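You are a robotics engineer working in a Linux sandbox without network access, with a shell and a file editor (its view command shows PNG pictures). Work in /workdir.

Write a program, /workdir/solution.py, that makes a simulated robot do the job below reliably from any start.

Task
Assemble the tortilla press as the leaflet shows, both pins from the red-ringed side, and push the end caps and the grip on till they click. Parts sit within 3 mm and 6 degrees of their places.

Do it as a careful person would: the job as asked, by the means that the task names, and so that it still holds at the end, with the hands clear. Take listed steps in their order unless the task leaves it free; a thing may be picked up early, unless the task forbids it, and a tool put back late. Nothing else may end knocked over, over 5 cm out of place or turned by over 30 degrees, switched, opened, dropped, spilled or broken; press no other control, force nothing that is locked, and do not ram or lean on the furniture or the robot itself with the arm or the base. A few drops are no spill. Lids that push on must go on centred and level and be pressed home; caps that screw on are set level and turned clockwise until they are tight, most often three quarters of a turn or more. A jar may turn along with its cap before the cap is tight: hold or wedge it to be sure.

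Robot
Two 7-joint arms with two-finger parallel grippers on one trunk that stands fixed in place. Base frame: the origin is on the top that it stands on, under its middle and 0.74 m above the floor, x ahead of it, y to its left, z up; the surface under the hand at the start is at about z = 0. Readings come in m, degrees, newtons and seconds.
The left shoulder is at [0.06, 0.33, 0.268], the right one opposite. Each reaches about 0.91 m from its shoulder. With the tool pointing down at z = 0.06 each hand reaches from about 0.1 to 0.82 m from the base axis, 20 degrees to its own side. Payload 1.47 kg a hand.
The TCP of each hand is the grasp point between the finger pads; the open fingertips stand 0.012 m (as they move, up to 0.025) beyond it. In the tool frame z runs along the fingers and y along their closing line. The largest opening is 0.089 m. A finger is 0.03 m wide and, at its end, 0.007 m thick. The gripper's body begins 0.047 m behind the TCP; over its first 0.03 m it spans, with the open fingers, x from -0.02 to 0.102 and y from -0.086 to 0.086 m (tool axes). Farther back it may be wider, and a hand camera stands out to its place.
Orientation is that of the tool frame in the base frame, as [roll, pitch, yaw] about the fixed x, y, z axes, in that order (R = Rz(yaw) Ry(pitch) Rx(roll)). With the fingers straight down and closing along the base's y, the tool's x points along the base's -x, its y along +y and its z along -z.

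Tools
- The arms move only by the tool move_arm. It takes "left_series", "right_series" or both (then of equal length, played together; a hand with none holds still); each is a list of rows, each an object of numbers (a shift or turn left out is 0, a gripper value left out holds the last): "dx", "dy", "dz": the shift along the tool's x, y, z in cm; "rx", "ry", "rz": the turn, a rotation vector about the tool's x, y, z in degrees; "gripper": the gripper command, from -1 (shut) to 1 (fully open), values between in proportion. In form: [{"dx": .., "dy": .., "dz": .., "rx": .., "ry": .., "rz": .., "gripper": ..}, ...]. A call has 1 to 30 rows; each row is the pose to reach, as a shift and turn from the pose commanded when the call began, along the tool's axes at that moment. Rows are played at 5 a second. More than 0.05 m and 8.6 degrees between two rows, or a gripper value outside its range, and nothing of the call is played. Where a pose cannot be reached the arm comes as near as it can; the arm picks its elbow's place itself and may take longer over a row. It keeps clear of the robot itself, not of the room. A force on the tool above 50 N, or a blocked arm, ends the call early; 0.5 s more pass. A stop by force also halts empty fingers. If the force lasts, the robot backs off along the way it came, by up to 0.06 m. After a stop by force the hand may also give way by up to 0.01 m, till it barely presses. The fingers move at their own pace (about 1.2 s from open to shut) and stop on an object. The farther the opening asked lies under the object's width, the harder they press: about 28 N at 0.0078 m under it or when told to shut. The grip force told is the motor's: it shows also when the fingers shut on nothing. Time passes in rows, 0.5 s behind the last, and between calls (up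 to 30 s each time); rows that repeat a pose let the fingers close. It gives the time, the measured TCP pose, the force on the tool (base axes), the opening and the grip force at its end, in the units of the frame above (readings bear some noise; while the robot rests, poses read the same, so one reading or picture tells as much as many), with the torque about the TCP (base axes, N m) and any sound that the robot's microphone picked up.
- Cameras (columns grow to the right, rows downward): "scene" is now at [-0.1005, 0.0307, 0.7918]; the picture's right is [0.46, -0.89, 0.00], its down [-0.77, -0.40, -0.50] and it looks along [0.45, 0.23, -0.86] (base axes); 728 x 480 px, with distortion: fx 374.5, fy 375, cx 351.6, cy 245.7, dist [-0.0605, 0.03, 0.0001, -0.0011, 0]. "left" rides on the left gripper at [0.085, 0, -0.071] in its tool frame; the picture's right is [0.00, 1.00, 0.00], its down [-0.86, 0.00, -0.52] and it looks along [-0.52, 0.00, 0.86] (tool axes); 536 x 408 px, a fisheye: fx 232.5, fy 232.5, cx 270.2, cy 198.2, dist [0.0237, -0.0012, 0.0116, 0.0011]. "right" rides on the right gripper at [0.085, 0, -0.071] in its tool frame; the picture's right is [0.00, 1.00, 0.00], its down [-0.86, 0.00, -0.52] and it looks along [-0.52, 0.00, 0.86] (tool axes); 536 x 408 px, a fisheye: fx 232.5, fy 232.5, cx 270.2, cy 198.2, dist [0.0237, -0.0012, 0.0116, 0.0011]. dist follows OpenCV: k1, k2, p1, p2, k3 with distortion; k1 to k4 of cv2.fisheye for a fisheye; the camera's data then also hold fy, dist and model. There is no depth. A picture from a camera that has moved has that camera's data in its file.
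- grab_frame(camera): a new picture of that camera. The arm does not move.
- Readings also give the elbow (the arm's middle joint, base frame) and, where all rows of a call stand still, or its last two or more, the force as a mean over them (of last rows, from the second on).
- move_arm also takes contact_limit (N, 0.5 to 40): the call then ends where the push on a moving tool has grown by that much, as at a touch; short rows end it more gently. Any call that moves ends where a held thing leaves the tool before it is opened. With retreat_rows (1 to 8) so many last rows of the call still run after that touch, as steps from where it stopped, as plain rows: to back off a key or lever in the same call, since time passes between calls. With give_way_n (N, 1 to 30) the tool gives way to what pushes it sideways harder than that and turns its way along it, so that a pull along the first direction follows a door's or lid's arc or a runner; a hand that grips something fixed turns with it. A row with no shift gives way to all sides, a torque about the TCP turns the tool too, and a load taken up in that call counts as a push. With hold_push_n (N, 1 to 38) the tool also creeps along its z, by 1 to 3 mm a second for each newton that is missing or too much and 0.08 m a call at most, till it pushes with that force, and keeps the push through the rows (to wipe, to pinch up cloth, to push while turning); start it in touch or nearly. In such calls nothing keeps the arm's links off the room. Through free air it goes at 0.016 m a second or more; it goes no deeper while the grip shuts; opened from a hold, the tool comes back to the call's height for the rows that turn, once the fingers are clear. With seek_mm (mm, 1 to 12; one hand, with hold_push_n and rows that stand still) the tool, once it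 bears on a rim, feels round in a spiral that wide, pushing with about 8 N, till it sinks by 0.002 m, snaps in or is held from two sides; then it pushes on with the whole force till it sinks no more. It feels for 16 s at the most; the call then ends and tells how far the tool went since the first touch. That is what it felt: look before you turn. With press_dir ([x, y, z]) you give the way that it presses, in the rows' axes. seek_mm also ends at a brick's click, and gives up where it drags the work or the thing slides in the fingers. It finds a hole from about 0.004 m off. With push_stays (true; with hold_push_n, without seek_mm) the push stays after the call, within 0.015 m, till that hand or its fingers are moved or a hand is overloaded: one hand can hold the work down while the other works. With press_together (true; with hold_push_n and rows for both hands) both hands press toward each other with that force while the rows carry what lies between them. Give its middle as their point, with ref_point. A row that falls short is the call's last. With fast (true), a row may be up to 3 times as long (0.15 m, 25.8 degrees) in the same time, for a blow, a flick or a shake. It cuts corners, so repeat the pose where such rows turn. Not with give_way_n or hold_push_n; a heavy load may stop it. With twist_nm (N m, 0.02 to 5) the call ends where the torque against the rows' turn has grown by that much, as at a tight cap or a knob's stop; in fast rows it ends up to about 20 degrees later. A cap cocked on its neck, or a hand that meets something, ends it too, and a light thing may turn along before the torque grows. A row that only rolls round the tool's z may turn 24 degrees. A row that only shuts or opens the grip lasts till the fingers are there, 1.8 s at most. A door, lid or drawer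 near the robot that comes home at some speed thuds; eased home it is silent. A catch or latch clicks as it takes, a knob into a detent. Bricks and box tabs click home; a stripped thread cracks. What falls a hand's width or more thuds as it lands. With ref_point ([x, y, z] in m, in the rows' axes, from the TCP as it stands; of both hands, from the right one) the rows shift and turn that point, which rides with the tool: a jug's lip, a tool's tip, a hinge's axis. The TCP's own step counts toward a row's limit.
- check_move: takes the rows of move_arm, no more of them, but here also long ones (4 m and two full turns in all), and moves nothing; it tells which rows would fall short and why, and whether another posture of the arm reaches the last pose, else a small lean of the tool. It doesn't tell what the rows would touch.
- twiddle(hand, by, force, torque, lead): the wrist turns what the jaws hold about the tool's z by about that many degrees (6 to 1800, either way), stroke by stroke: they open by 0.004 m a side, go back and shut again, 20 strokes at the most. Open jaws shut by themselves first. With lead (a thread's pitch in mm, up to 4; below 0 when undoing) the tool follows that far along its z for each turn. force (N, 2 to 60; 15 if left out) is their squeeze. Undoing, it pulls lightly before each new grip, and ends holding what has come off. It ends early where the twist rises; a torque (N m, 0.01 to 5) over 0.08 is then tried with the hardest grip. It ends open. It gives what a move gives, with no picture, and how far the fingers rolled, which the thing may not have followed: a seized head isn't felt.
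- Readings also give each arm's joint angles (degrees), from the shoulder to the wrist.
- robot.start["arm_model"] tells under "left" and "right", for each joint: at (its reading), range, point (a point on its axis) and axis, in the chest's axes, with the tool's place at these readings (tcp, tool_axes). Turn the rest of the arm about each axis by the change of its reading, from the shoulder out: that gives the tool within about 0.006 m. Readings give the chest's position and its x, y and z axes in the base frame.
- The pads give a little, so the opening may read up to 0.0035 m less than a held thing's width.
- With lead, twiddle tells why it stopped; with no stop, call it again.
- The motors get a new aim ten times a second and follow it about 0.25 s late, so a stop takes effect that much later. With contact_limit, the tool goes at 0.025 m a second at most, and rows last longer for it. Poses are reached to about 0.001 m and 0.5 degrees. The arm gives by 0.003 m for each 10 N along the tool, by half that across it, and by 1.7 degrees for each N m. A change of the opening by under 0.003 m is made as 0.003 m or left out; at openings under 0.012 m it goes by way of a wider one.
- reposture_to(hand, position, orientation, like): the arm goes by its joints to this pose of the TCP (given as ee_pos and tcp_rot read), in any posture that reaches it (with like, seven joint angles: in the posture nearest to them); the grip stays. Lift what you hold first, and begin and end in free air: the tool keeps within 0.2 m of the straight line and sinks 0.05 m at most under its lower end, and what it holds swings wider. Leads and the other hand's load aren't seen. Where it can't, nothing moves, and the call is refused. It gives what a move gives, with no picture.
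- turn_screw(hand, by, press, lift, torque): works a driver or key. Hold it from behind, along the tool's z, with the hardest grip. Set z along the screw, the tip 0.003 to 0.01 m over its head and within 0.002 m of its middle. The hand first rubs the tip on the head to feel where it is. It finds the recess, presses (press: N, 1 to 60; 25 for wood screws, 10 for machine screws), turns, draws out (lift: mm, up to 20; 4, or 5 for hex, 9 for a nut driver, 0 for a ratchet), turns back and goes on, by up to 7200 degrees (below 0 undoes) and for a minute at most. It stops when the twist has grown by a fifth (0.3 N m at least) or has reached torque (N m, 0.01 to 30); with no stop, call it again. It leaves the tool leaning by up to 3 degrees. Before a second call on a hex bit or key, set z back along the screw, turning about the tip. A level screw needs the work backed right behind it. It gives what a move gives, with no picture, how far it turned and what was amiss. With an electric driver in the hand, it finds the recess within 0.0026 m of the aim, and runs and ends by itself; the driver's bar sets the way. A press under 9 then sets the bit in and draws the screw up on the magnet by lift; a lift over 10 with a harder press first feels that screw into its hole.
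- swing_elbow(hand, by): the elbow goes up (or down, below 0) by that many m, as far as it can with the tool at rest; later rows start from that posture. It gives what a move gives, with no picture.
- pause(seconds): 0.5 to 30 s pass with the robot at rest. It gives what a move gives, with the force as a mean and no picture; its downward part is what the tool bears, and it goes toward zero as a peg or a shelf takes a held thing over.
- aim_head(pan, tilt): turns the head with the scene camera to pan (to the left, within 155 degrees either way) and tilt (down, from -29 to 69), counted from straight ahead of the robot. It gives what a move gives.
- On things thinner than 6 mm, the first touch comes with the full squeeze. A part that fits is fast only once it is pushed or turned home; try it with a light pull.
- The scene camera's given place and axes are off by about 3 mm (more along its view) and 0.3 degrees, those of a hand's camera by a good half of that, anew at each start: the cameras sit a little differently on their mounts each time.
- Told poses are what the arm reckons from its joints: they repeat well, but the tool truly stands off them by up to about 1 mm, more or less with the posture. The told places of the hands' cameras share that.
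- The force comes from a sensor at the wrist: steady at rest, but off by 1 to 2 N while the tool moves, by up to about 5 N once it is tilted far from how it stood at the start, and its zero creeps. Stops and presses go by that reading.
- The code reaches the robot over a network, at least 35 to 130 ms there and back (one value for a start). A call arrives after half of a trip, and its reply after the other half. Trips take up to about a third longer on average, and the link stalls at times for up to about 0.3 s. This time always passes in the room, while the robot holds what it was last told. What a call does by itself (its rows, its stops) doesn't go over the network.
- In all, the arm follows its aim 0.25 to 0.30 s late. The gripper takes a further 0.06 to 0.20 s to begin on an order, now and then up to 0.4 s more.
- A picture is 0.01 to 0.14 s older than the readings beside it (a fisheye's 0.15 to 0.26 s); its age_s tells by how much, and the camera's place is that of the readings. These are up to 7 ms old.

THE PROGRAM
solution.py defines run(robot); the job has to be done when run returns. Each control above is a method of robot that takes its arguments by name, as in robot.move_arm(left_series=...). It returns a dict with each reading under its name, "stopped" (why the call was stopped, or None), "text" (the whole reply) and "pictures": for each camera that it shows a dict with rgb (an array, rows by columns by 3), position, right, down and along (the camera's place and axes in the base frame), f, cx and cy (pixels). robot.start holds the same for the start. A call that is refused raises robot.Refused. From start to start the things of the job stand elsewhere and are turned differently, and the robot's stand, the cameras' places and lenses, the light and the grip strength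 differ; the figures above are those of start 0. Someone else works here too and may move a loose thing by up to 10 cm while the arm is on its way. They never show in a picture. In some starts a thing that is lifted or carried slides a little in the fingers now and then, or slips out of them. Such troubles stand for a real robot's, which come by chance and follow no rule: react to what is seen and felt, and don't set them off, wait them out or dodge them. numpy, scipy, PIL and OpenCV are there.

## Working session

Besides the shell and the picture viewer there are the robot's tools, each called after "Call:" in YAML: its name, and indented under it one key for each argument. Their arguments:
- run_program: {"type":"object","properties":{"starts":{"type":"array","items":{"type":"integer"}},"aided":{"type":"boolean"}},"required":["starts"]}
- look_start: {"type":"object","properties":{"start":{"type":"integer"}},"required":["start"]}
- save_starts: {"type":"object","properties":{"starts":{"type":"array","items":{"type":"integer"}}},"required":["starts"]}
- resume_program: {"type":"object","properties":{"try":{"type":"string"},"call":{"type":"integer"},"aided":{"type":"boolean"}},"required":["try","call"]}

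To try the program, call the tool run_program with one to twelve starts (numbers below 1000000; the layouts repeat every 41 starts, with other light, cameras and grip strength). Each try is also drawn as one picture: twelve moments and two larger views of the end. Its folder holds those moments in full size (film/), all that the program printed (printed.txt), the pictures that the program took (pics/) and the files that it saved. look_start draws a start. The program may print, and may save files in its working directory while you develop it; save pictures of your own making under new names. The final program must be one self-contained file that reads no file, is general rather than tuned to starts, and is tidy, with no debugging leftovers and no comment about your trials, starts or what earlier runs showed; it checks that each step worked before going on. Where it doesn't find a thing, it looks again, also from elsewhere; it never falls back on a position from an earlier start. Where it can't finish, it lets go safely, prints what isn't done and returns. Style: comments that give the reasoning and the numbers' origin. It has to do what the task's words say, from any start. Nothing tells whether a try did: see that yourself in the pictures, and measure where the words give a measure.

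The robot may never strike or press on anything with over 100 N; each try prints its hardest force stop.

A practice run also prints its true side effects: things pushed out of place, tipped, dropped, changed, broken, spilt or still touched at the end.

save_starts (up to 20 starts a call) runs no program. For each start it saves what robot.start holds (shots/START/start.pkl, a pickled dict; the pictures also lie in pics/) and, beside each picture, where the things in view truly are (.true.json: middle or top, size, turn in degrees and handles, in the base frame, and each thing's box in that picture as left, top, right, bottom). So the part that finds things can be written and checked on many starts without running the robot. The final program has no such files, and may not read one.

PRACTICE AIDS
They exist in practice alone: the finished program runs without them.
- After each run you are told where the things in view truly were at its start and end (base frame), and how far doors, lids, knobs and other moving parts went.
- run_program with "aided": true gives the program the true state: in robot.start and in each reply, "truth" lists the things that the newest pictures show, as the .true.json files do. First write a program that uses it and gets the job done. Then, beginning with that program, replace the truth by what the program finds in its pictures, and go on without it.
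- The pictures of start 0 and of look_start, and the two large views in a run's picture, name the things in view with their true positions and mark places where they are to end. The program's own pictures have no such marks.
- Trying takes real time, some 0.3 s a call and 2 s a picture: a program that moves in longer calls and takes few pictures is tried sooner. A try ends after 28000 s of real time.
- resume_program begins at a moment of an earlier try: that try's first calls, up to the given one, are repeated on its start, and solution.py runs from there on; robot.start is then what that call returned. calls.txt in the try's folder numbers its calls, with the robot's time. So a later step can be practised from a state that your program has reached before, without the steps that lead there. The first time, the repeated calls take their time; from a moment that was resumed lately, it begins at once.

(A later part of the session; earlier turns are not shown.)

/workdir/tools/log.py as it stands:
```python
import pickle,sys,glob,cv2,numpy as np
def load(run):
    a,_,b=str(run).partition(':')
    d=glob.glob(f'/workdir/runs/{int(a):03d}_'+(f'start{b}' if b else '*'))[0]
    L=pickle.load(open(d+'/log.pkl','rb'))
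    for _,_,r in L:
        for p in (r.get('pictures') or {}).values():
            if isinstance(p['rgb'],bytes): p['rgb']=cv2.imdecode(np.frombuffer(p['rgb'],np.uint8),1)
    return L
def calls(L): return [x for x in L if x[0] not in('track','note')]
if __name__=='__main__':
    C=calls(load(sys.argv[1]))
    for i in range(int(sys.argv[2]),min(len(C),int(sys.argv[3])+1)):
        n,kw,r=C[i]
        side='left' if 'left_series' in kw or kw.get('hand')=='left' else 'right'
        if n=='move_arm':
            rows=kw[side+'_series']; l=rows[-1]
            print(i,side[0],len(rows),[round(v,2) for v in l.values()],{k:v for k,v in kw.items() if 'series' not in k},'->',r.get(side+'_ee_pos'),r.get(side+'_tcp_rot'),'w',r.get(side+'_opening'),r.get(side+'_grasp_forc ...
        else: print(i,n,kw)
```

```bash
cd /workdir; cat src/g_room.py; wc -l src/*
```

```text
# ----------------------------------------------------------------------------
# The things, how they are gripped, and the room that they leave for the arms
# ----------------------------------------------------------------------------

class Mishap(Exception):
    """A step went wrong in a way that another attempt may put right."""


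def grasps(point, yaws, leans, depth, width):
    """Tool poses in a part's frame (mm), with the camera towards each of the yaws.

    The 30 mm wide pads reach `depth` below the point and, at the height of the part's flank,
    15 mm ahead of it, however they lean. That keeps them off the table and off the ears."""
    result = []
    for yaw, lean in itertools.product(yaws, leans):
        leaning, angle, rise = upright((0, 0, 0), 0, lean), np.radians(abs(lean)), depth + 4.5
        corner = apply(leaning, (np.copysign(15, lean), 0, fingertip(width * MM) / MM))
        ahead = rise * np.tan(angle) if lean >= 0 else min(rise / np.tan(angle), 30 * np.cos(angle))
        tcp = np.array([15 - ahead, 0, -depth]) - corner
        result.append(pose(np.array(point) * MM) @ turn("z", yaw) @ pose(tcp * MM) @ leaning)
    return result


class Kind:
    """A sort of part. `stances` are the ways it lies, first that on the bare table; `level` is the height
    of its outline and `width` what the jaws read on it. With the `fitting` grasps the camera sees the end
    that has to go in; the `other` ones only serve to lay it somewhere handier, and the `spare` ones
    to take it off the press."""

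    def __init__(self, name, shape, colour=NOT_WOOD, stances=(np.eye(4),), level=0, width=0,
                 fitting=(), other=(), spare=()):
        self.name, self.shape, self.colour, self.stances = name, shape, colour, stances
        self.level, self.width = level * MM, width * MM
        self.fitting, self.grasps, self.spare = list(fitting), [*fitting, *other], list(spare)
        self.opening = self.width + 14 * MM
        # The middle of what shows in its colour, about which it is turned in a search.
        shown = np.vstack([s.corners for s in shape.solids if colour != RED or s.tone == "red"])
        self.middle = (shown.min(0) + shown.max(0)) / 2 * (1, 1, 0)
        self.size = np.ptp(shown, axis=0)[:2].min()

    def lying(self, x, y, yaw, stance=0):
        T = self.stances[stance]
        return flat(x, y, yaw) @ moved(T, -apply(T, self.middle) * (1, 1, 0))

    def turned(self, T, degrees):
        """T turned round on the spot."""
        spot = pose(apply(T, self.middle))
        return spot @ turn("z", degrees) @ inv(spot) @ T


FORWARD, LEANS = (0, 12, 24, 35), (0, 12, -12, 24, -24, 35, -35)
BASES = Kind("base", BASE, level=24)
LINERS = Kind("liner", LINER, NOT_WOOD, [shift()], 3, 26, grasps((102, 0, 13), [180], LEANS, 8, 26),
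              grasps((102, 0, 13), [0], LEANS, 8, 26))
# The plate weighs 5 N, so it is gripped over its centre of mass, 8 mm towards the lug.
PLATES = Kind("plate", PLATE, NOT_WOOD, [shift()], 4, 15.9, grasps((0, -8, 15), [-90, 90], LEANS, 8, 16))
LEVERS = Kind("lever", LEVER, NOT_WOOD, [shift(z=0.008)], 10, 12,
              grasps((0, -80, 0), [90], (0, 12, -12, 24, 35), 5, 12),
              [G for y in (-80, -130) for G in grasps((0, y, 0), [90, -90], FORWARD, 5, 12)],
              [G for y in (-105, -55, -155, -30) for G in grasps((0, y, 0), [90, -90], (0, 12), 5, 12)])
# A pin lies level on its rest; on the table its tip sinks.
PINS = Kind("pin", PIN, RED, [shift(z=0.01) @ turn("y", -6.6), shift(z=0.0195)], 16, 19.3,
            grasps((17.5, 0, 0), [180], LEANS, 13, 20) + grasps((17.5, 0, 0), [180], FORWARD, 7.5, 20),
            grasps((9, 0, 0), [0], FORWARD, 7.5, 20))
# A cap lies with its mouth a little lowered.
CAPS = Kind("cap", CAP, BLACK, [shift(z=0.0097) @ turn("y", 3)], 10, 20.2,
            grasps((-17.5, 0, 0), [0], FORWARD, 6.5, 21), grasps((-9, 0, 0), [0, 90, 180, -90], FORWARD, 7, 21))
GRIPS = Kind("grip", GRIP, BLACK, [shift(z=0.011)], 11, 22, grasps((-50, 0, 0), [0], (0, 12, -12, 24), 8, 21),
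             grasps((-37, 0, 0), [0, 180], FORWARD, 8, 21))
LARGE = (LINERS, PLATES, LEVERS)
# The leaflet is only seen from afar, to some 5 mm, so the arms take it for larger.
LEAFLETS = Kind("leaflet", leaflet_shape(8))
# The wooden rest under the pins, from the middle between their heads.
RESTS = Kind("pin rest", Shape([box((-53, -3), (-50, 50), (0, 22), "wood")], (), 10))


class Thing:
    """Something on the table, or riding on a carrier: a hand, or the base."""

    def __init__(self, kind, T=None):
        self.kind, self.name, self.shape = kind, kind.name, kind.shape
        self.carrier, self.offset = None, T
        # Whether it was seen from close by; whether it is on its way to its seat; where it was taken from.
        self.inspected, self.bound, self.home = False, False, None

    @property
    def pose(self):
        return self.offset if self.carrier is None else self.carrier.pose @ self.offset

    @property
    def middle(self):
        return apply(self.pose, self.kind.middle)

    def put(self, T, carrier=None):
        self.carrier, self.offset = carrier, T if carrier is None else inv(carrier.pose) @ T


def ramp(value, enough):
    """0 where there is enough, rising to 1 where there is nothing."""
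    return np.clip(1 - value / enough, 0, None) ** 2


class Room:
    BESIDE = 0.22       # what stands beside the table (a stove) may be this high

    def __init__(self):
        self.table, self.missed = None, {side: [] for side in SHOULDER}
        self.leaflet, self.rest, self.base = Thing(LEAFLETS), Thing(RESTS), Thing(BASES)
        self.parts = [Thing(kind) for kind in (LINERS, PLATES, LEVERS, GRIPS, PINS, PINS, CAPS, CAPS)]

    @property
    def things(self):
        return [t for t in [self.leaflet, self.rest, self.base] + self.parts if t.offset is not None]

    @property
    def press(self):
        return [self.base] + [part for part in self.parts if part.carrier is self.base]

    @property
    def riders(self):
        return [(part.shape, part.offset) for part in self.press[1:]]

    @property
    def standing(self):
        return [t for t in self.things if t.carrier in (None, self.base)]

    @contextlib.contextmanager
    def supposing(self):
        """Things that are moved in thought within this go back afterwards."""
        states = [(thing, thing.carrier, thing.offset) for thing in self.things]
        try:
            yield
        finally:
            for thing, carrier, offset in states:
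                thing.carrier, thing.offset = carrier, offset

    @contextlib.contextmanager
    def without(self, thing):
        """Within this, a thing whose place is in doubt hides nothing."""
        state, thing.carrier, thing.offset = (thing.carrier, thing.offset), None, None
        try:
            yield
        finally:
            thing.carrier, thing.offset = state

    def distance(self, points, but=()):
        """How far points on the table are from its edge, the robot's feet and the things on it."""
        fixed = [(COLUMN, shift(*shoulder[:2])) for shoulder in SHOULDER.values()] + [(POLE, np.eye(4))]
        fixed += [(t.shape, t.pose) for t in self.standing if t not in but]
        return np.min([self.table.inside(points)] + [s.distance(apply(inv(T), points), 0.06) for s, T in fixed], 0)

    def settled(self, part, T):
        """How a large part that is let down flat at T comes to rest: with its middle as low as the table
        and the press allow. The lever is too narrow to tell how it rolls."""
        pivot, heights = T @ pose(part.kind.middle), np.arange(75) * MM
        points = apply(T, part.shape.hull)
        probes = points[:, None] * (1, 1, 0) + heights[:, None] * UP
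        filled = np.any([t.shape.distance(apply(inv(t.pose), probes), MM) <= 0 for t in self.press if t is not part], 0)
        # Each point rises by the middle's rise and by the two slopes times its arms.
        arms = np.c_[np.ones(len(points)), apply(inv(pivot), points)[:, :2]]
        roll = 0 if part.kind is LEVERS else 0.5
        rise, along_x, along_y = optimize.linprog((1, 0, 0), -arms, points[:, 2] - (filled * heights).max(1),
                                                  bounds=((0, None), (-roll, roll), (-0.5, 0.5))).x
        return pivot @ pose(rise * UP, from_rotvec((along_y, -along_x, 0))) @ pose(-part.kind.middle)

    def clearance(self, posture, touching=(), load=None, aloft=None):
        """Per pose, the narrowest gap round the arm and its load. Fingers may come close to the table
        and to the `touching` things. `aloft` is what the other hand holds."""
        middles, radii = posture.balls()
        if load is not None:
            hull = apply(load.offset, load.shape.hull) @ posture.poses[:, :3, :3].transpose(0, 2, 1)
            middles = np.concatenate([hull + posture.poses[:, None, :3, 3], middles], 1)
            radii = np.r_[np.zeros(hull.shape[1]), radii]
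        tips = len(radii) - ARM_BALLS + FINGER_BALLS
        hand = len(radii) - ARM_BALLS + HAND_BALLS
        gaps = middles[..., 2] - radii
        gaps[:, :tips][gaps[:, :tips] > 1.5 * MM] = np.inf
        beside = np.maximum(self.table.inside(middles[:, :hand]), middles[:, :hand, 2] - self.BESIDE)
        gaps[:, :hand] = np.minimum(gaps[:, :hand], beside - radii[:hand])
        gaps = np.minimum(gaps, self.table.from_wall(middles) - radii)
        # The robot keeps an arm 130 mm from the middle of the other's shoulder.
        for shoulder in SHOULDER.values():
            if shoulder is not posture.shoulder:
                gaps = np.minimum(gaps, np.linalg.norm(middles - shoulder, axis=-1) - radii - 0.127)
        solids = [(COLUMN, shift(*s[:2]), slice(hand if s is posture.shoulder else None)) for s in SHOULDER.values()]
        solids += [(POLE, np.eye(4), slice(None))]
        solids += [(t.shape, t.pose, slice(tips if t in touching else 0, None)) for t in self.standing + [aloft] if t]
        for shape, T, balls in solids:
            away = shape.distance(apply(inv(T), middles[:, balls]), radii[balls] + 0.03) - radii[balls]
            gaps[:, balls] = np.minimum(gaps[:, balls], away)
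        return gaps.min(1)

    def strain(self, side, poses, opening, touching=()):
        """Per pose, how awkward it is: 0 if easy, about 1 at some limit, infinite beyond it."""
        shape, poses = np.shape(poses)[:-2], np.reshape(poses, (-1, 4, 4))
        posture = Posture(side, poses, opening)
        slack, cost = posture.slack(), np.full(len(poses), np.inf)
        able = slack > 0
        if able.any():
            free = self.clearance(Posture(side, poses[able], opening), touching) - 3 * MM
            cost[able] = np.where(free > 0, ramp(free, 0.014), np.inf)
        # Where the arm has failed to get once, it is sent again only for want of another way.
        for T in self.missed[side]:
            cost += 4 * ((np.linalg.norm(poses[:, :3, 3] - T[:3, 3], axis=1) < 0.03)
                         & (np.sum(poses[:, :3, :3] * T[:3, :3], (1, 2)) > 1 + 2 * np.cos(np.radians(10))))
        # The last joint ends at 175 degrees; beyond it the elbow has to swing out.
        return (cost + ramp(slack, 0.03) + ramp(180 - np.abs(posture.roll), 25)).reshape(shape)
   118 src/a_geom.py
   117 src/b_solids.py
    60 src/c_parts.py
   198 src/d_camera.py
   111 src/e_search.py
   117 src/f_body.py
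   209 src/g_room.py
   244 src/h_arm.py
   236 src/i_plan.py
   373 src/j_sight.py
   447 src/k_job.py
  2230 total
```

```bash
cd /workdir; export OMP_NUM_THREADS=1 OPENBLAS_NUM_THREADS=1; cat src/f_body.py; cut -c1-260 runs/032_start103/trace.txt | head -40; python3 tools/log.py 32:103 38 64 j | cut -c1-260
```

```text
# ----------------------------------------------------------------------------
# The robot's own body (lengths from its arm_model; girths from its pictures, rounded up)
# ----------------------------------------------------------------------------

SHOULDER = {"left": np.array([0.06, 0.33, 0.268]), "right": np.array([0.06, -0.33, 0.268])}
OTHER = {"left": "right", "right": "left"}
OPEN = 0.0889               # the widest opening
UPPER_ARM, FOREARM = 0.2977, 0.3512
FOREARM_KINK = np.radians(12.75)    # between the forearm's tube and the line from elbow to wrist
COLUMN = Shape([lathe("z", (0, 0, 0), [(0, 66), (20, 66)], "white", 12),
                lathe("z", (0, 0, 0), [(20, 50), (190, 50)], "white", 12),
                lathe("z", (0, 0, 0), [(190, 60), (230, 72), (330, 72)], "white", 12)], (), 50)
# The head's pole leans back from a round foot and passes through a flat bracket.
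POLE = Shape([lathe("z", (0, 0, 0), [(0, 54), (50, 50), (60, 36), (90, 30)], "black", 12),
              box((-110, 67), (-26, 26), (90, 107), "black"),
              Solid([ring("z", (x, 0, 0), z, 30, 12) for x, z in ((-10, 90), (-150, 700))], "black")], (), 50)

# A hand's camera in its tool frame, and the outline of the wide open fingers as it sees them (mm).
CAMERA = pose((0.085, 0, -0.0703), turn("y", -31.164)[:3, :3] @ turn("z", 90)[:3, :3])
FINGER_EDGES = Shape([], [edge for s in (1, -1) for ends in (
    [(-15, 44.75, -20), (-15, 44.8, 9)], [(-12, 44.7, 11.5), (11, 44.7, 11.5)], [(15, 47, 11.23), (15, 50.2, 11.23)],
    [(15, 52.2, 3), (15, 52.2, 10)], [(15, 53.3, -19), (15, 52.6, -3)])
    for edge in mark(np.multiply(ends, (1, s, 1)) - CAMERA[:3, 3] / MM, (1, 0, -1))], 1.0)


def fingertip(opening):
    """How far the fingertips stand beyond the TCP: they swing on links of 55 mm."""
    return np.sqrt(0.055 ** 2 - (opening / 2 - 0.009) ** 2) - 0.030


def upright(p, yaw, lean=0.0):
    """A tool pose with the fingers down and the camera towards yaw; leaning lowers the camera."""
    return pose(p) @ turn("z", yaw) @ turn("y", lean) @ turn("x", 180)


def hand_balls(opening):
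    """Balls (x, y, z, radius) that fill the hand, in the tool frame. The fingers' come first."""
    h, t = opening / 2 / MM, fingertip(opening) / MM
    half = [(x, h + 4, t - back, 4.5) for x in (-11, 0, 11) for back in (4, 13, 24)]
    half += [(x, h + 9, t - 23, 8) for x in (-6, 6)]
    half += [(x, h + 11, t - 44, 15) for x in (-7, 7)]
    half += [(0, 0.75 * h + 22, 0.75 * t - 55, 22), (0, h / 2 + 35, t / 2 - 66, 27)]
    half += [(0, 15, -84, 42), (0, 12, -115, 45)]
    balls = [(x, s * y, z, r) for x, y, z, r in half for s in (1, -1)]
    balls += [(82, 0, -72, 28), (62, 0, -105, 28), (45, 0, -135, 28), (0, 0, -155, 50), (0, 0, -200, 50),
              (0, 0, -247, 52)]
    return np.array(balls) * MM


def hand_outline(opening):
    """Convex pieces (points in the tool frame) of what a hand's camera sees of its own hand."""
    h, t = opening / 2 / MM, fingertip(opening) / MM
    pad = [(x, h + y, t - back) for x in (-15, 15) for y in (0, 8) for back in (0, 36)]
    back = [(x, h + y, t - back) for x in (-12, 12) for y in (4, 15) for back in (17, 40)]
    knuckle = [(x, h + y, t - back) for x in (-16, 16) for y, back in ((4, 36), (8, 31), (20, 33), (4, 50))]
    link = knuckle + [(x, y, -62) for x in (-16, 16) for y in (h / 2 + 4, 44 + h / 2)]
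    pieces = [np.array(piece) * (1, s, 1) for piece in (pad, back, link) for s in (1, -1)]
    pieces += [np.array([(x, y, z) for x, z in ((20, -47), (60, -90)) for y in (k, k + 20)])
               for k in range(-60, 60, 20)]
    return [piece * MM for piece in pieces]


FINGER_BALLS, HAND_BALLS = 26, len(hand_balls(OPEN))
ARM_BALLS = HAND_BALLS + 10


class Posture:
    """An arm at one or more tool poses. Unless its place is given, the elbow stands as high as it can."""

    def __init__(self, side, poses, opening=OPEN, elbow=None):
        self.poses = np.reshape(poses, (-1, 4, 4))
        self.shoulder, self.opening = SHOULDER[side], opening
        x, z, tcp = self.poses[:, :3, 0], self.poses[:, :3, 2], self.poses[:, :3, 3]
        # The wrist's middle lies 247 mm behind the TCP and 76 mm aside, towards the elbow.
        top = tcp - 0.247 * z
        out = unit(across((top - self.shoulder) * (1, 1, 0), z))
        for _ in range(3):
            self.wrist = top - 0.076 * out
            line = unit(self.wrist - self.shoulder)
            span = dot(self.wrist - self.shoulder, line)
            cos = np.clip((UPPER_ARM ** 2 + span ** 2 - FOREARM ** 2) / (2 * UPPER_ARM * span), -1, 1)
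            self.elbow = self.shoulder + UPPER_ARM * (cos * line + np.sqrt(1 - cos ** 2) * unit(across(UP, line)))
            if elbow is not None:
                self.elbow = np.tile(elbow, (len(z), 1))
            self.tube = unit(self.wrist - self.elbow)
            outer = unit(across(self.elbow - self.shoulder, self.tube))
            self.tube = np.cos(FOREARM_KINK) * self.tube - np.sin(FOREARM_KINK) * outer
            bent = across(self.tube, z)
            out = unit(bent) * np.where(dot(bent, out) < 0, -1, 1)
        self.span = span[:, 0]
        self.bend = np.degrees(np.arctan2(dot(self.tube, out), dot(self.tube, z)))[:, 0]
        self.roll = np.degrees(np.arctan2(dot(np.cross(x, out), z), dot(x, out)))[:, 0]

    def slack(self):
        """How far (m) each pose is inside the reach. The arm stretches to 0.649 m and folds to 0.132 m
        from shoulder to wrist, and a wrist that is nearly straight would spin round."""
        return np.minimum(np.minimum(0.640 - self.span, self.span - 0.150), (self.bend - 10) * 0.004)

    def balls(self):
        """Middles (poses x balls x 3) and radii, from the fingers to the upper arm."""
        hand = hand_balls(self.opening)
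        middles = hand[:, :3] @ self.poses[:, :3, :3].transpose(0, 2, 1) + self.poses[:, None, :3, 3]
        links = [self.wrist - back * self.tube for back in (0, 0.07, 0.14, 0.21, 0.28)]
        links += [self.shoulder + share * (self.elbow - self.shoulder) for share in (1, 0.75, 0.5, 0.25, 0)]
        radii = [0.06, 0.06, 0.055, 0.055, 0.065, 0.09, 0.07, 0.07, 0.085, 0.10]
        return np.concatenate([middles, np.stack(links, 1)], 1), np.r_[hand[:, 3], radii]


def apart(balls, others):
    """The narrowest gap between two arms, for each pose of the one and each of the other."""
    (middles, radii), (other_middles, other_radii) = balls, others
    middles, radii = middles[:, FINGER_BALLS - 4:], radii[FINGER_BALLS - 4:]
    other_middles, other_radii = other_middles[:, FINGER_BALLS - 4:], other_radii[FINGER_BALLS - 4:]
    away = np.linalg.norm(middles[:, None, :, None] - other_middles[None, :, None, :], axis=-1)
    return (away - radii[:, None] - other_radii).min((2, 3))
   swing {'hand': 'right', 'by': 0.026922784580793217} [-2.0, -62.3, 10.6, 165.2, 9.4, 76.8, 125.7]
   #26 search base(373.6 -152.1 0.0 | 0.0 0.0 -43.4); liner(538.8 -250.5 0.0 | 0.0 0.0 -134.6); plate(236.0 56.4 0.0 | 0.0 0.0 46.7); lever(256.3 266.0 8.0 | 0.0 0.0 -49.6); grip(41.3 193.6 11.0 | 0.0 0.0 74.5); pin(695.3 -359.4 19.5 | 0.0 0.0 -47.1); pin(739.
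#26 t=38.2 recover 
#26 t=38.2 inspect base
   #30 search base(372.5 -151.8 0.0 | 0.0 0.0 -43.4)
   #30 track base True 0.85/0.85/0.85/0.85/0.40 n=452 d=(0.0 0.0 0.2 | 0.0 0.0 0.0)
#30 t=55.4 pick liner right lean 0 at (538.8 -250.5 0.0 | 0.0 0.0 -134.6)
   #34 track liner True 0.89/0.89/0.89 n=186 d=(-0.8 1.9 0.0 | 0.0 0.0 -0.5)
   #35 t=67.9 r lim=6 F=[0.1, 0.0, -0.4] w=0.0403 
#38 t=71.5 present right
   #42 track liner held True 0.28/0.28/0.31/0.28/0.27 n=124 d=(10.9 -0.8 -34.2 | 0.0 -19.2 -0.1)
   #42 track base False 0.06/0.06/0.16/0.16/0.10 n=206 d=(0.0 0.0 0.0 | 0.0 0.0 0.0)
#42 t=77.3 find base
   #42 search base MISSING
   #43 t=82.5 l lim=None F=[-0.2, -0.6, 0.4] w=0.0888 stopped=stopped in row 7 (left hand): the force on the tool passed its limit at 50 N (the readings are from after the stop); the commanded pose is now the mea
   #47 search base MISSING
   swing {'hand': 'left', 'by': 0.03408153765981813} [-105.7, 16.4, 148.6, 136.0, -9.6, 58.3, 78.8]
   #62 t=113.3 l lim=None F=[-0.4, -0.2, 0.6] w=0.0888 stopped=stopped in row 7 (left hand): the arm was blocked (forearm on something outside); the commanded pose is now the measured one
   swing {'hand': 'left', 'by': 0.026550816324995945} [-90.0, 67.1, 170.8, 166.0, -9.0, 79.6, 117.4]
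   swing {'hand': 'left', 'by': 0.2} [-100.8, 10.8, 161.1, 139.9, -4.4, 50.3, 93.4]
   #66 unwind left [-90.0, 67.1, 170.8, 166.0, -9.0, 79.6, 117.4] [57.7, -10.1, 2.1, 139.7, 0.7, 50.5, 89.3]
   swing {'hand': 'left', 'by': 0.03862867884086168} [0.9, -60.3, -7.0, 164.9, -6.0, 75.3, 80.3]
   swing {'hand': 'left', 'by': 0.03651965655980415} [-37.1, -75.0, -4.6, 169.3, -4.4, 85.7, 51.9]
   #74 search base MISSING
   #88 search base(423.3 -143.2 0.0 | 0.0 0.0 -49.6)
Mishap: the base wasn't where it had been
#88 t=157.0 recover 
#88 t=157.0 review 
#88 t=157.0 recover 
#88 t=157.0 lay right
   #92 track liner held True 0.96/0.96/0.96 n=166 d=(-0.0 -0.0 0.4 | -0.0 0.1 -0.0)
   #93 t=167.7 r lim=4 F=[0.2, 0.0, -1.3] w=0.0263 TOUCH
   #94 t=169.0 r lim=4 F=[0.3, 0.2, -1.6] w=0.0263 TOUCH
   lowered to 18.2
#96 t=171.6 inspect base
   #100 search base(422.4 -144.3 0.0 | 0.0 0.0 -49.4)
   #100 track base True 0.82/0.82/0.82/0.82/0.40 n=465 d=(-0.0 0.0 0.1 | 0.0 0.0 0.0)
#100 t=177.3 pick liner right lean 0 at (540.6 -251.2 0.0 | 0.0 0.0 -135.1)
   #102 track liner False 0.37/0.37/0.43 n=162 d=(0.0 0.0 0.0 | 0.0 0.0 0.0)
#102 t=182.9 find liner
38 r 4 [0.0, 0.0, -4.5, 0.0, 0.0, 0.0] {} -> [0.4683, -0.3237, 0.0749] [179.1, 0.2, 45.0] w 0.0263 24.0 F [-0.1, -1.4, -5.0] 71.5   [7.5, 3.5, -6.3, 141.5, -0.8, 34.5, -43.2]
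39 r 7 [1.97, -2.54, -8.02, -0.0, 0.0, -28.22] {} -> [0.4631, -0.2912, 0.1542] [179.8, 0.0, 73.3] w 0.0263 24.0 F [-0.1, 0.0, -1.5] 73.6   [10.7, -6.8, -5.1, 137.4, -0.9, 49.1, -67.0]
40 r 6 [4.17, -2.36, 0.0, 0.0, 0.0, -42.34] {} -> [0.4534, -0.244, 0.1547] [179.7, 0.4, 115.7] w 0.0263 23.2 F [0.2, -0.3, -1.0] 75.5   [16.2, -7.4, -3.7, 138.0, -1.0, 49.0, -102.5]
41 r 6 [2.36, 0.32, 4.0, 0.0, -0.0, -21.17] {} -> [0.446, -0.2218, 0.1156] [-179.8, -0.4, 136.3] w 0.0259 24.0 F [-1.1, 0.4, 1.0] 77.3   [18.9, -2.9, -3.4, 140.4, 0.1, 42.8, -120.9]
42 grab_frame {'camera': 'right'}
43 l 7 [12.33, 3.33, 0.03, -0.17, -0.04, 43.76, 1.0] {} -> [0.289, 0.4062, 0.2001] [179.7, -0.1, -43.0] w 0.0888 0.1 F [-0.2, -0.6, 0.4] 82.5 stopped in row 7 (left hand): the force on the tool passed i  [-31.0, -48.3, 11.0, 159.5, 9.0, 68.7, -69.9]
44 l 6 [12.99, 5.5, 0.05, 0.06, -0.15, 27.18, 1.0] {} -> [0.346, 0.2763, 0.2] [179.8, 0.0, -70.4] w 0.0888 0.1 F [-0.2, 0.2, 0.4] 84.5   [-15.2, -37.6, 23.2, 152.0, 15.6, 64.3, -73.7]
45 l 6 [14.6, 7.61, 0.05, 0.08, -0.1, 27.18, 1.0] {} -> [0.3224, 0.1138, 0.1999] [179.8, 0.4, -97.4] w 0.0888 0.0 F [0.1, 0.0, 0.1] 86.3   [-1.4, -29.5, 37.4, 143.7, 19.5, 62.3, -74.6]
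46 l 6 [13.68, 7.5, 0.02, 0.08, -0.05, 22.65, 1.0] {} -> [0.2306, -0.0121, 0.1998] [179.7, 0.2, -120.2] w 0.0888 0.1 F [0.0, 0.0, 0.2] 88.1   [8.5, -23.6, 50.8, 136.1, 20.7, 61.4, -73.8]
47 grab_frame {'camera': 'left'}
48 aim_head {'pan': -45, 'tilt': 60}
49 grab_frame {'camera': 'scene'}
50 aim_head {'pan': 0, 'tilt': 60}
51 grab_frame {'camera': 'scene'}
52 aim_head {'pan': 45, 'tilt': 60}
53 grab_frame {'camera': 'scene'}
54 l 8 [0.08, -7.75, -4.08, 0.04, 0.37, -35.75, 1.0] {} -> [0.2983, -0.0516, 0.2406] [179.6, -0.2, -84.3] w 0.0888 0.2 F [0.1, 0.2, 0.1] 97.0   [-7.1, -9.3, 61.8, 119.4, 9.5, 65.3, -33.9]
55 l 8 [-3.41, -5.77, -0.03, 0.14, 0.22, -57.21, 1.0] {} -> [0.3517, -0.0119, 0.2404] [179.8, -0.3, -27.0] w 0.0888 0.1 F [-0.1, 0.2, 0.2] 99.3   [-19.3, -11.3, 64.9, 119.7, 11.3, 65.2, 13.5]
56 l 8 [2.08, -6.37, -0.02, 0.14, 0.07, -57.21, 1.0] {} -> [0.3998, 0.0353, 0.2403] [179.6, 0.1, 30.1] w 0.0888 0.2 F [0.0, -0.1, 0.0] 101.6   [-33.0, -13.6, 69.1, 119.6, 14.2, 65.7, 59.8]
57 l 8 [7.02, 20.39, 4.0, 0.0, 0.0, -0.0, 1.0] {} -> [0.5623, -0.1072, 0.2005] [179.6, 0.1, 29.8] w 0.0888 0.1 F [0.0, 0.0, -0.1] 103.9   [16.2, 51.4, 48.9, 58.5, -36.3, 83.1, 86.3]
58 grab_frame {'camera': 'left'}
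59 l 8 [-9.13, -26.15, -0.16, -0.0, 0.02, 0.0, 1.0] {} -> [0.3521, 0.0751, 0.2015] [179.5, 0.2, 29.9] w 0.0888 0.1 F [0.0, -0.1, 0.2] 106.9   [-76.0, 27.6, 122.6, 135.2, -25.7, 62.6, 92.1]
60 swing_elbow {'hand': 'left', 'by': 0.03408153765981813}
61 l 7 [-18.79, -5.31, 0.05, 0.31, 0.01, -0.15, 1.0] {} -> [0.1628, 0.0263, 0.2006] [179.9, -0.3, 30.0] w 0.0888 0.0 F [-0.1, 0.2, 0.2] 110.3   [-79.9, 31.3, 153.8, 147.5, -15.4, 61.9, 114.8]
62 l 7 [0.91, -14.52, 0.0, 0.06, 0.0, -0.03, 1.0] {} -> [0.0986, 0.1486, 0.206] [178.6, 0.3, 29.5] w 0.0888 0.0 F [-0.4, -0.2, 0.6] 113.3 stopped in row 7 (left hand): the arm was blocked (forearm o  [-78.0, 69.6, 161.9, 165.6, -17.7, 82.1, 127.2]
63 swing_elbow {'hand': 'left', 'by': 0.026550816324995945}
64 l 8 [5.94, 21.09, 5.09, 1.4, 0.31, -0.5] {} -> [0.2549, -0.0072, 0.1598] [179.9, 0.1, 30.0] w 0.0888 0.1 F [-0.1, 0.0, 0.1] 116.8   [-69.3, 15.7, 130.6, 139.5, -15.0, 51.7, 101.8]
```

View /workdir/runs/032_start103/film.png

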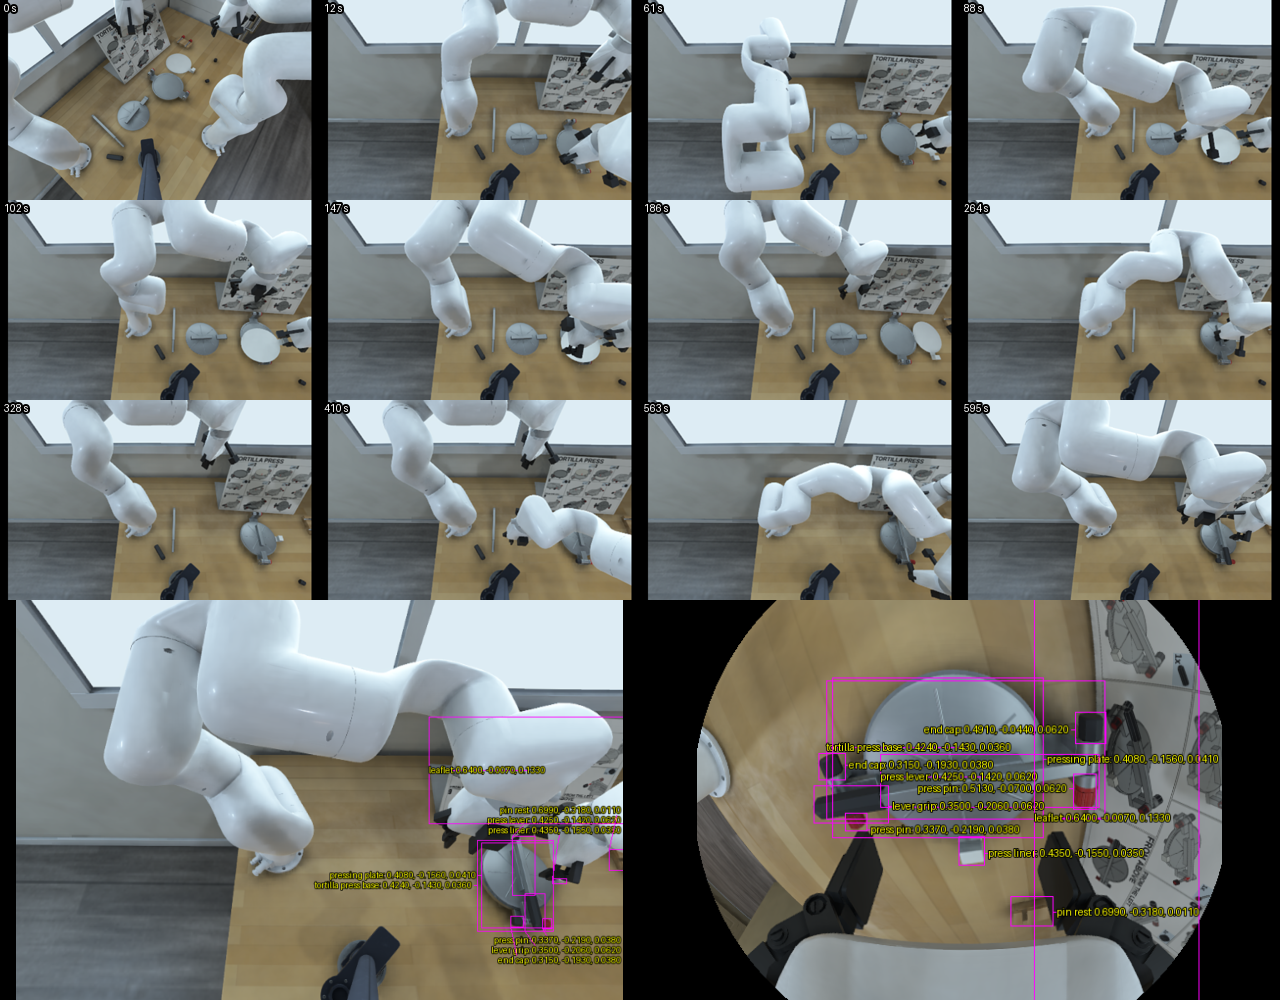

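```bash
cd /workdir; cat src/e_search.py; cat src/h_arm.py
```

```text
# ----------------------------------------------------------------------------
# Searching: the pictures are laid onto the table and compared with each thing's footprint
# ----------------------------------------------------------------------------

NOT_WOOD, RED, BLACK = range(3)


class Plan:
    """What the pictures show of a level plane, seen from above. `frame` is its middle."""

    def __init__(self, pictures, frame, half, cell=3 * MM, screens=()):
        self.frame, self.cell = frame, cell
        x, y = np.meshgrid(*(np.arange(-int(h / cell), int(h / cell) + 1) * cell for h in half))
        self.points = apply(frame, np.stack([x, y, 0 * x], -1))
        total, weights = np.zeros(x.shape + (3,), np.float32), np.zeros(x.shape, np.float32)
        bodies = [apply(T, solid.corners) for shape, T in screens for solid in shape.solids]
        for picture in pictures:
            pixels = picture.project(self.points)
            # The picture that has the most pixels for a spot decides it almost alone.
            weight = picture.density(self.points, UP) ** 3 * picture.shows(pixels, picture.covered(bodies))
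            total += weight[..., None] * picture.sample(picture.colours, pixels)
            weights += weight
        self.seen, self.density = weights > 0, np.cbrt(weights)
        self.colours = total / np.maximum(weights, 1e-30)[..., None]

    def footprint(self, shape, T, size, tone=None):
        """The cells that a shape at T covers, in a square round the plan's origin."""
        mask = np.zeros((2 * size + 1,) * 2, np.uint8)
        for solid in shape.solids:
            if tone in (None, solid.tone):
                corners = apply(T, solid.corners)[:, :2] / self.cell + size
                cv2.fillConvexPoly(mask, cv2.convexHull(np.round(16 * corners).astype(np.int32)), 1, shift=4)
        return mask

    def matches(self, shape, middle, channel, allowed, count, step):
        """The likeliest places of a shape's middle: where its colour fills its footprint and not the fringe
        around it. Gives (score, x, y, yaws), with the better yaws first."""
        size = int(np.linalg.norm(shape.corners - middle, axis=1).max() / self.cell) + 6
        yaws, scores = np.arange(0, 360, step), []
        for yaw in yaws:
            inside = self.footprint(shape, turn("z", yaw) @ pose(-middle), size, "red" if channel == RED else None)
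            fringe = cv2.dilate(inside, np.ones((9, 9), np.uint8)) - cv2.dilate(inside, np.ones((3, 3), np.uint8))
            kernel = (inside / inside.sum() - fringe / fringe.sum()).astype(np.float32)
            scores.append(cv2.filter2D(self.colours[..., channel], -1, kernel, borderType=cv2.BORDER_CONSTANT))
        scores = np.array(scores)
        best, found = np.where(allowed, scores.max(0), -1), []
        for _ in range(count):
            row, column = np.unravel_index(best.argmax(), best.shape)
            by_yaw = scores[:, row, column]
            peaks = np.flatnonzero((by_yaw >= np.roll(by_yaw, 1)) & (by_yaw >= np.roll(by_yaw, -1)))
            found.append((float(best[row, column]), *self.points[row, column, :2],
                          yaws[peaks[np.argsort(-by_yaw[peaks])]] + yaw_of(self.frame)))
            apart = max(0.02, 0.5 * (shape.high - shape.low)[:2].min())
            best[np.linalg.norm(self.points - self.points[row, column], axis=-1) < apart] = -1
        return found


def best_run(values):
    """The stretch of values with the largest sum."""
    sums = np.r_[0, np.cumsum(values)]
    end = np.argmax(sums - np.minimum.accumulate(sums))
    return slice(np.argmin(sums[:end + 1]), end)


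class Table:
    """The top: the rectangle that holds the most wood and the least of anything else."""

    def __init__(self, pictures):
        plan = Plan(pictures, shift(0.3, 0, 0), (1.2, 1.2), 6 * MM)
        # Things on the table hide much of it, so what isn't wood counts for less.
        votes = np.where(plan.seen, np.where(plan.colours[..., NOT_WOOD] < 0.3, 1.0, -0.25), -0.01)
        middle, most = len(votes) // 2, -np.inf
        for angle in range(90):
            turned = cv2.warpAffine(votes, cv2.getRotationMatrix2D((middle, middle), angle, 1), votes.shape,
                                    borderValue=-1)
            rows = slice(middle - 40, middle + 40)
            for _ in range(3):
                columns = best_run(turned[rows].sum(0))
                rows = best_run(turned[:, columns].sum(1))
            if turned[rows, columns].sum() > most:
                most = turned[rows, columns].sum()
                ends = (np.array([[columns.start, rows.start], [columns.stop, rows.stop]]) - middle - 0.5) * plan.cell
                self.frame = plan.frame @ turn("z", angle) @ shift(*ends.mean(0))
                self.half = (ends[1] - ends[0]) / 2

    def inside(self, points):
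        """How far the points are from the nearest edge (below 0 beyond it)."""
        return np.min(self.half - np.abs(apply(inv(self.frame), points)[..., :2]), -1)

    def face(self, leaflet):
        """Turns the frame's y to the wall, which is behind the leaflet."""
        quarters = round(wrap(yaw_of(leaflet) - yaw_of(self.frame)) / 90)
        self.frame, self.half = self.frame @ turn("z", 90 * quarters), np.roll(self.half, quarters)

    def from_wall(self, points):
        return self.half[1] - apply(inv(self.frame), points)[..., 1]


def find_leaflet(pictures, table):
    """Its lower edge is the only long straight border of the wood inside the table."""
    plan = Plan(pictures, table.frame, table.half, 5 * MM)
    strip, fits = Shape([box((-210, 210), (-25, 25), (0, 1), "white")], (), 500), []
    for score, x, y, yaws in plan.matches(strip, 0 * UP, NOT_WOOD, table.inside(plan.points) > 0.09, 4, 3):
        for yaw in (yaws[0], yaws[0] + 180):
            T = flat(x, y, yaw) @ shift(0, 0.069, 0)
            if T[:2, 1] @ (x, y) > 0:
                fits.append(Fit(LEAFLET, T, pictures, (20, 20, 0, 0, 0, 5), 16))
                fits[-1].score *= score
    return max(fits, key=lambda fit: fit.score)


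# ----------------------------------------------------------------------------
# Moving the arms
# ----------------------------------------------------------------------------

class Link:
    """The robot's calls and its latest readings."""

    def __init__(self, robot):
        self.robot, self.readings, self.heard = robot, dict(robot.start), ""

    def call(self, name, **arguments):
        try:
            reply = getattr(self.robot, name)(**arguments)
        except self.robot.Refused as refusal:
            raise Mishap(f"{name} was refused: {refusal}") from None
        self.readings.update(reply)
        self.heard += reply.get("heard") or ""
        return reply


class Arm:
    """One arm. Rows count from the commanded pose, which is carried along in `pose`: readings are
    noisier than the arm's moves, so they only take over where a move didn't end as asked."""

    def __init__(self, link, room, side):
        self.link, self.room, self.side = link, room, side
        # The other arm; what this one holds; where its last slide began; where it last met something unforeseen.
        self.other = self.load = self.way_out = self.met = None
        self.gripping = False
        self.pose = self.measured

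    def reading(self, name):
        return self.link.readings[f"{self.side}_{name}"]

    @property
    def measured(self):
        return pose(self.reading("ee_pos"), Rotation.from_euler("xyz", self.reading("tcp_rot"), True).as_matrix())

    @property
    def opening(self):
        return self.reading("opening")

    @property
    def push(self):
        return float(np.linalg.norm(self.reading("wrist_force")))

    @property
    def posture(self):
        return Posture(self.side, self.pose, self.opening, self.reading("elbow"))

    def rows(self, poses, opening=None):
        rows = []
        for D in inv(self.pose) @ np.array(poses):
            values = np.r_[100 * D[:3, 3], np.degrees(rotvec(D))].tolist()
            rows.append(dict(zip(("dx", "dy", "dz", "rx", "ry", "rz"), values)))
            if opening is not None:
                rows[-1]["gripper"] = float(np.clip(2 * opening / OPEN - 1, -1, 1))
        return {f"{self.side}_series": rows}

    def follow(self, poses, opening=None, **options):
        """Plays the poses and tells whether the tool got to the last one."""
        for k in range(0, len(poses), 30):
            batch = poses[k:k + 30]
            reply = self.link.call("move_arm", **self.rows(batch, opening), **options)
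            # Under load the arm gives by up to 0.6 mm and 0.1 degrees for each newton.
            distance, angle = gap(self.measured, batch[-1])
            arrived = not reply["stopped"] and distance < 0.006 + 0.6 * MM * self.push and angle < 3 + 0.1 * self.push
            way, self.pose = [self.pose, *batch], batch[-1] if arrived else self.measured
            if self.load and self.opening < self.load.kind.width - 5 * MM:
                self.lose(way)
            if not arrived:
                if not reply["stopped"]:
                    self.room.missed[self.side].append(poses[-1])
                return False
        return True

    def lose(self, way):
        """The hand stops only when the empty jaws have shut, some 6 mm a row. The load fell that much earlier."""
        part, self.load, self.gripping = self.load, None, False
        row = np.argmin([gap(T, self.pose)[0] for T in way]) - round(part.kind.width / 0.006)
        T = way[max(row, 0)] @ part.offset
        part.put(part.kind.lying(*apply(T, part.kind.middle)[:2], yaw_of(T)))
        part.inspected = False
        raise Mishap(f"the {part.name} slipped out of the fingers")

    def line(self, goal, step=0.02, **options):
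        """Straight to the goal. Its repeat lets the arm, which lags, come to rest before a picture."""
        return self.follow(steps(self.pose, goal, step) + [goal], **options)

    def descend(self, goal, force):
        """Level to above the goal, then down to it, unless something is in the way."""
        above = moved(goal, max(self.pose[2, 3] - goal[2, 3] - 0.005, 0) * UP)
        poses = steps(self.pose, above, 0.005) + steps(above, goal, 0.005) + [goal]
        if self.follow(poses, contact_limit=force) or gap(self.pose, goal)[0] < 0.0025:
            return True
        self.met = self.pose[:3, 3]
        return False

    def lift(self, height):
        return self.line(moved(self.pose, height * UP))

    def draw_back(self):
        """Back to where a slide began. Tells whether the load came along freely."""
        start, self.way_out = self.way_out, None
        return start is None or self.line(start, 0.004, contact_limit=10)

    def ease(self):
        """Gives way to what the hand pushes against, so that the arm doesn't spring when it lets go."""
        for _ in range(3):
            if self.push > 3:
                self.line(moved(self.pose, 0.5 * MM * np.array(self.reading("wrist_force"))), 0.004)

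    def grip(self):
        self.follow([self.pose], 0)
        self.follow([self.pose])
        self.gripping = True
        return self.opening

    def release(self, opening):
        if self.load:
            self.load.put(self.load.pose)
        self.load, self.gripping, self.way_out = None, False, None
        self.follow([self.pose], opening)

    def polar(self, T, roll):
        """Radius, bearing and height from the arm's foot, and twist, lean and tilt. Moving evenly in these
        goes round the foot and winds the last joint the way that it can."""
        tilt, lean, yaw = Rotation.from_matrix((T @ turn("x", 180))[:3, :3]).as_euler("xyz", True)
        out = T[:2, 3] - SHOULDER[self.side][:2]
        return np.array([np.hypot(*out), heading(out), T[2, 3], roll + wrap(yaw - heading(out) - roll), lean, tilt])

    def unpolar(self, radius, bearing, z, twist, lean=0, tilt=0):
        return flat(*SHOULDER[self.side][:2], bearing, z) @ upright((radius, 0, 0), twist, lean) @ turn("x", tilt)

    def detours(self, a, b):
        """Pairs of stations between two poses (as in `polar`): at several heights and radii, then at random."""
        for rise, radius in itertools.product((None, 0, 0.04, 0.09, 0.15, 0.22), (None, 0.32, 0.45)):
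            ups = [a.copy(), b.copy()]
            for up in ups:
                up[2] = up[2] if rise is None else max(a[2], b[2]) + rise
                if radius:
                    up[0], up[4] = radius, up[4] if self.load else 0
            yield ups
        chance = np.random.default_rng(0)
        while True:
            ups = a + np.sort(chance.random((2, 6)), 0) * (b - a)
            ups[:, 0], ups[:, 2] = chance.uniform(0.2, 0.55, 2), max(a[2], b[2]) + chance.uniform(0, 0.2, 2)
            yield list(ups + chance.normal(0, (0, 10, 0, 20, 10, 0), (2, 6)))

    def route(self, goal, openings, avoid):
        """The shortest of some ways to the goal that keep their distance. They are checked every half row."""
        a = self.polar(self.pose, self.reading("joint angles")[6] * (1 if self.side == "left" else -1))
        b = self.polar(goal, Posture(self.side, goal).roll[0])
        if abs(a[3] + wrap(b[3] - a[3])) < 188:
            b[3] = a[3] + wrap(b[3] - a[3])
        best, poses = np.inf, None
        for tried, ups in enumerate(itertools.islice(self.detours(a, b), 300)):
            if tried >= 18 and best < 100 + tried / 3:
                break
            way = [self.pose]
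            for p, q in zip([a] + ups, ups + [b]):
                d = q - p
                length = np.linalg.norm((d[0], np.radians(d[1]) * max(p[0], q[0]), d[2]))
                count = 2 * int(np.ceil(max(length / 0.035, np.linalg.norm((d[1] + d[3], d[4], d[5])) / 7.5)))
                way += [self.unpolar(*(p + d * (k + 1) / count)) for k in range(count)]
            if len(way) / 2 < best:
                cost = len(way) / 2 + self.risk(way, openings, avoid)
                if cost < best:
                    best, poses = cost, way[2::2] + [goal]
        if poses is None:
            self.room.missed[self.side].append(goal)
            raise Mishap(f"the {self.side} arm has no free way")
        return poses

    def risk(self, way, openings, avoid):
        """A way should keep 25 mm off everything and 10 mm inside the reach, except near its ends."""
        postures = [Posture(self.side, way, opening) for opening in openings]
        free = np.min([self.room.clearance(posture, (), self.load, self.other.load) for posture in postures], 0)
        if avoid:
            free = np.minimum(free, apart(postures[-1].balls(), self.other.posture.balls())[:, 0] - 0.02)
        risk, grown = 0, 0.005 * np.arange(len(way))
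        for margin, wanted in ((free, 0.025), (postures[0].slack(), 0.01)):
            eased = np.minimum(margin[0] + grown, margin[-1] + grown[::-1])
            if (margin < np.minimum(eased - 0.012, 0.002)).any():
                return np.inf
            lacking = np.maximum(np.minimum(eased, wanted) - margin, 0)
            risk += 2500 * lacking.max() + 50 * lacking.sum()
        return risk

    def go(self, goal, opening=None, then=()):
        """Through free air to the goal. The other arm steps aside, also for the poses to come."""
        with contextlib.suppress(Mishap):
            self.unwind()
        # The fingers move on the way: open, they reach wider, and half shut, they reach lower.
        least, most = sorted((self.opening, opening or self.opening))
        poses = self.route(goal, np.linspace(least, most, 1 + round((most - least) / 0.025)), self.other.gripping)
        swept = Posture(self.side, poses[::2] + [goal] + list(then), most).balls()
        if not self.other.gripping and apart(swept, self.other.posture.balls()).min() < 0.05:
            self.other.retire(swept, (0.26, 0.36), (0.16, 0.28))
        self.travel(poses, opening)

    def travel(self, poses, opening=None):
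        """Turning swings the elbow out, where the planning doesn't expect it. So a way is gone in legs
        of eight rows at most, and the elbow is raised again after each."""
        for leg in np.array_split(poses, np.ceil(len(poses) / 8)):
            arrived = self.follow(leg, opening)
            # In free air the sensor shows up to 5 N of error, and the plate's 5 N of weight.
            touched = self.link.readings["stopped"] or self.push > (13 if self.load else 8)
            natural = Posture(self.side, self.pose)
            astray = natural.elbow[0] - self.reading("elbow")
            if np.linalg.norm(astray) > 0.1 and abs(natural.roll[0]) < 160:
                self.link.call("swing_elbow", hand=self.side, by=float(abs(astray[2]) + 0.01))
            if touched:
                self.met = self.pose[:3, 3]
                raise Mishap(f"the {self.side} hand met something on its way")
        if not arrived:
            raise Mishap(f"the {self.side} hand didn't get where it should")

    def retire(self, swept, radii, heights):
        """Goes to a free place nearby, at one of the radii and heights, away from what the other arm sweeps."""
        twist, outward = np.clip(self.posture.roll[0], -90, 90), np.sign(SHOULDER[self.side][1])
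        # Farther inward than 60 degrees, the hand would be shut in behind the camera's pole.
        places = np.array([self.unpolar(radius, outward * bearing, z, twist)
                           for radius in radii for bearing in range(-60, 136, 15) for z in heights])
        free = apart(Posture(self.side, places, self.opening).balls(), swept).min(1)
        cost = (self.room.strain(self.side, places, self.opening) + 10 * ramp(free, 0.1)
                + np.linalg.norm(places[:, :3, 3] - self.pose[:3, 3], axis=1))
        for k in np.argsort(cost)[:min(12, np.isfinite(cost).sum())]:
            with contextlib.suppress(Mishap):
                return self.travel(self.route(places[k], [self.opening], True))
        raise Mishap(f"the {self.side} arm can't make way")

    def unwind(self):
        """While the upper arm stands upright, joints 1 and 3 may turn against each other, and end up half
        a turn off, near their ends. There (389 mm out, 160 mm up) they can be turned back with the hand still."""
        if abs(self.reading("joint angles")[2]) > 100 and not self.gripping:
            self.retire(self.other.posture.balls(), [0.389], [0.16])
            self.link.call("swing_elbow", hand=self.side, by=0.2)
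            first, _, third, *others = self.reading("joint angles")
            self.link.call("reposture_to", hand=self.side, position=self.reading("ee_pos"),
                           orientation=self.reading("tcp_rot"), like=[wrap(first + third), 0, 0, *others])
            self.pose = self.measured
```

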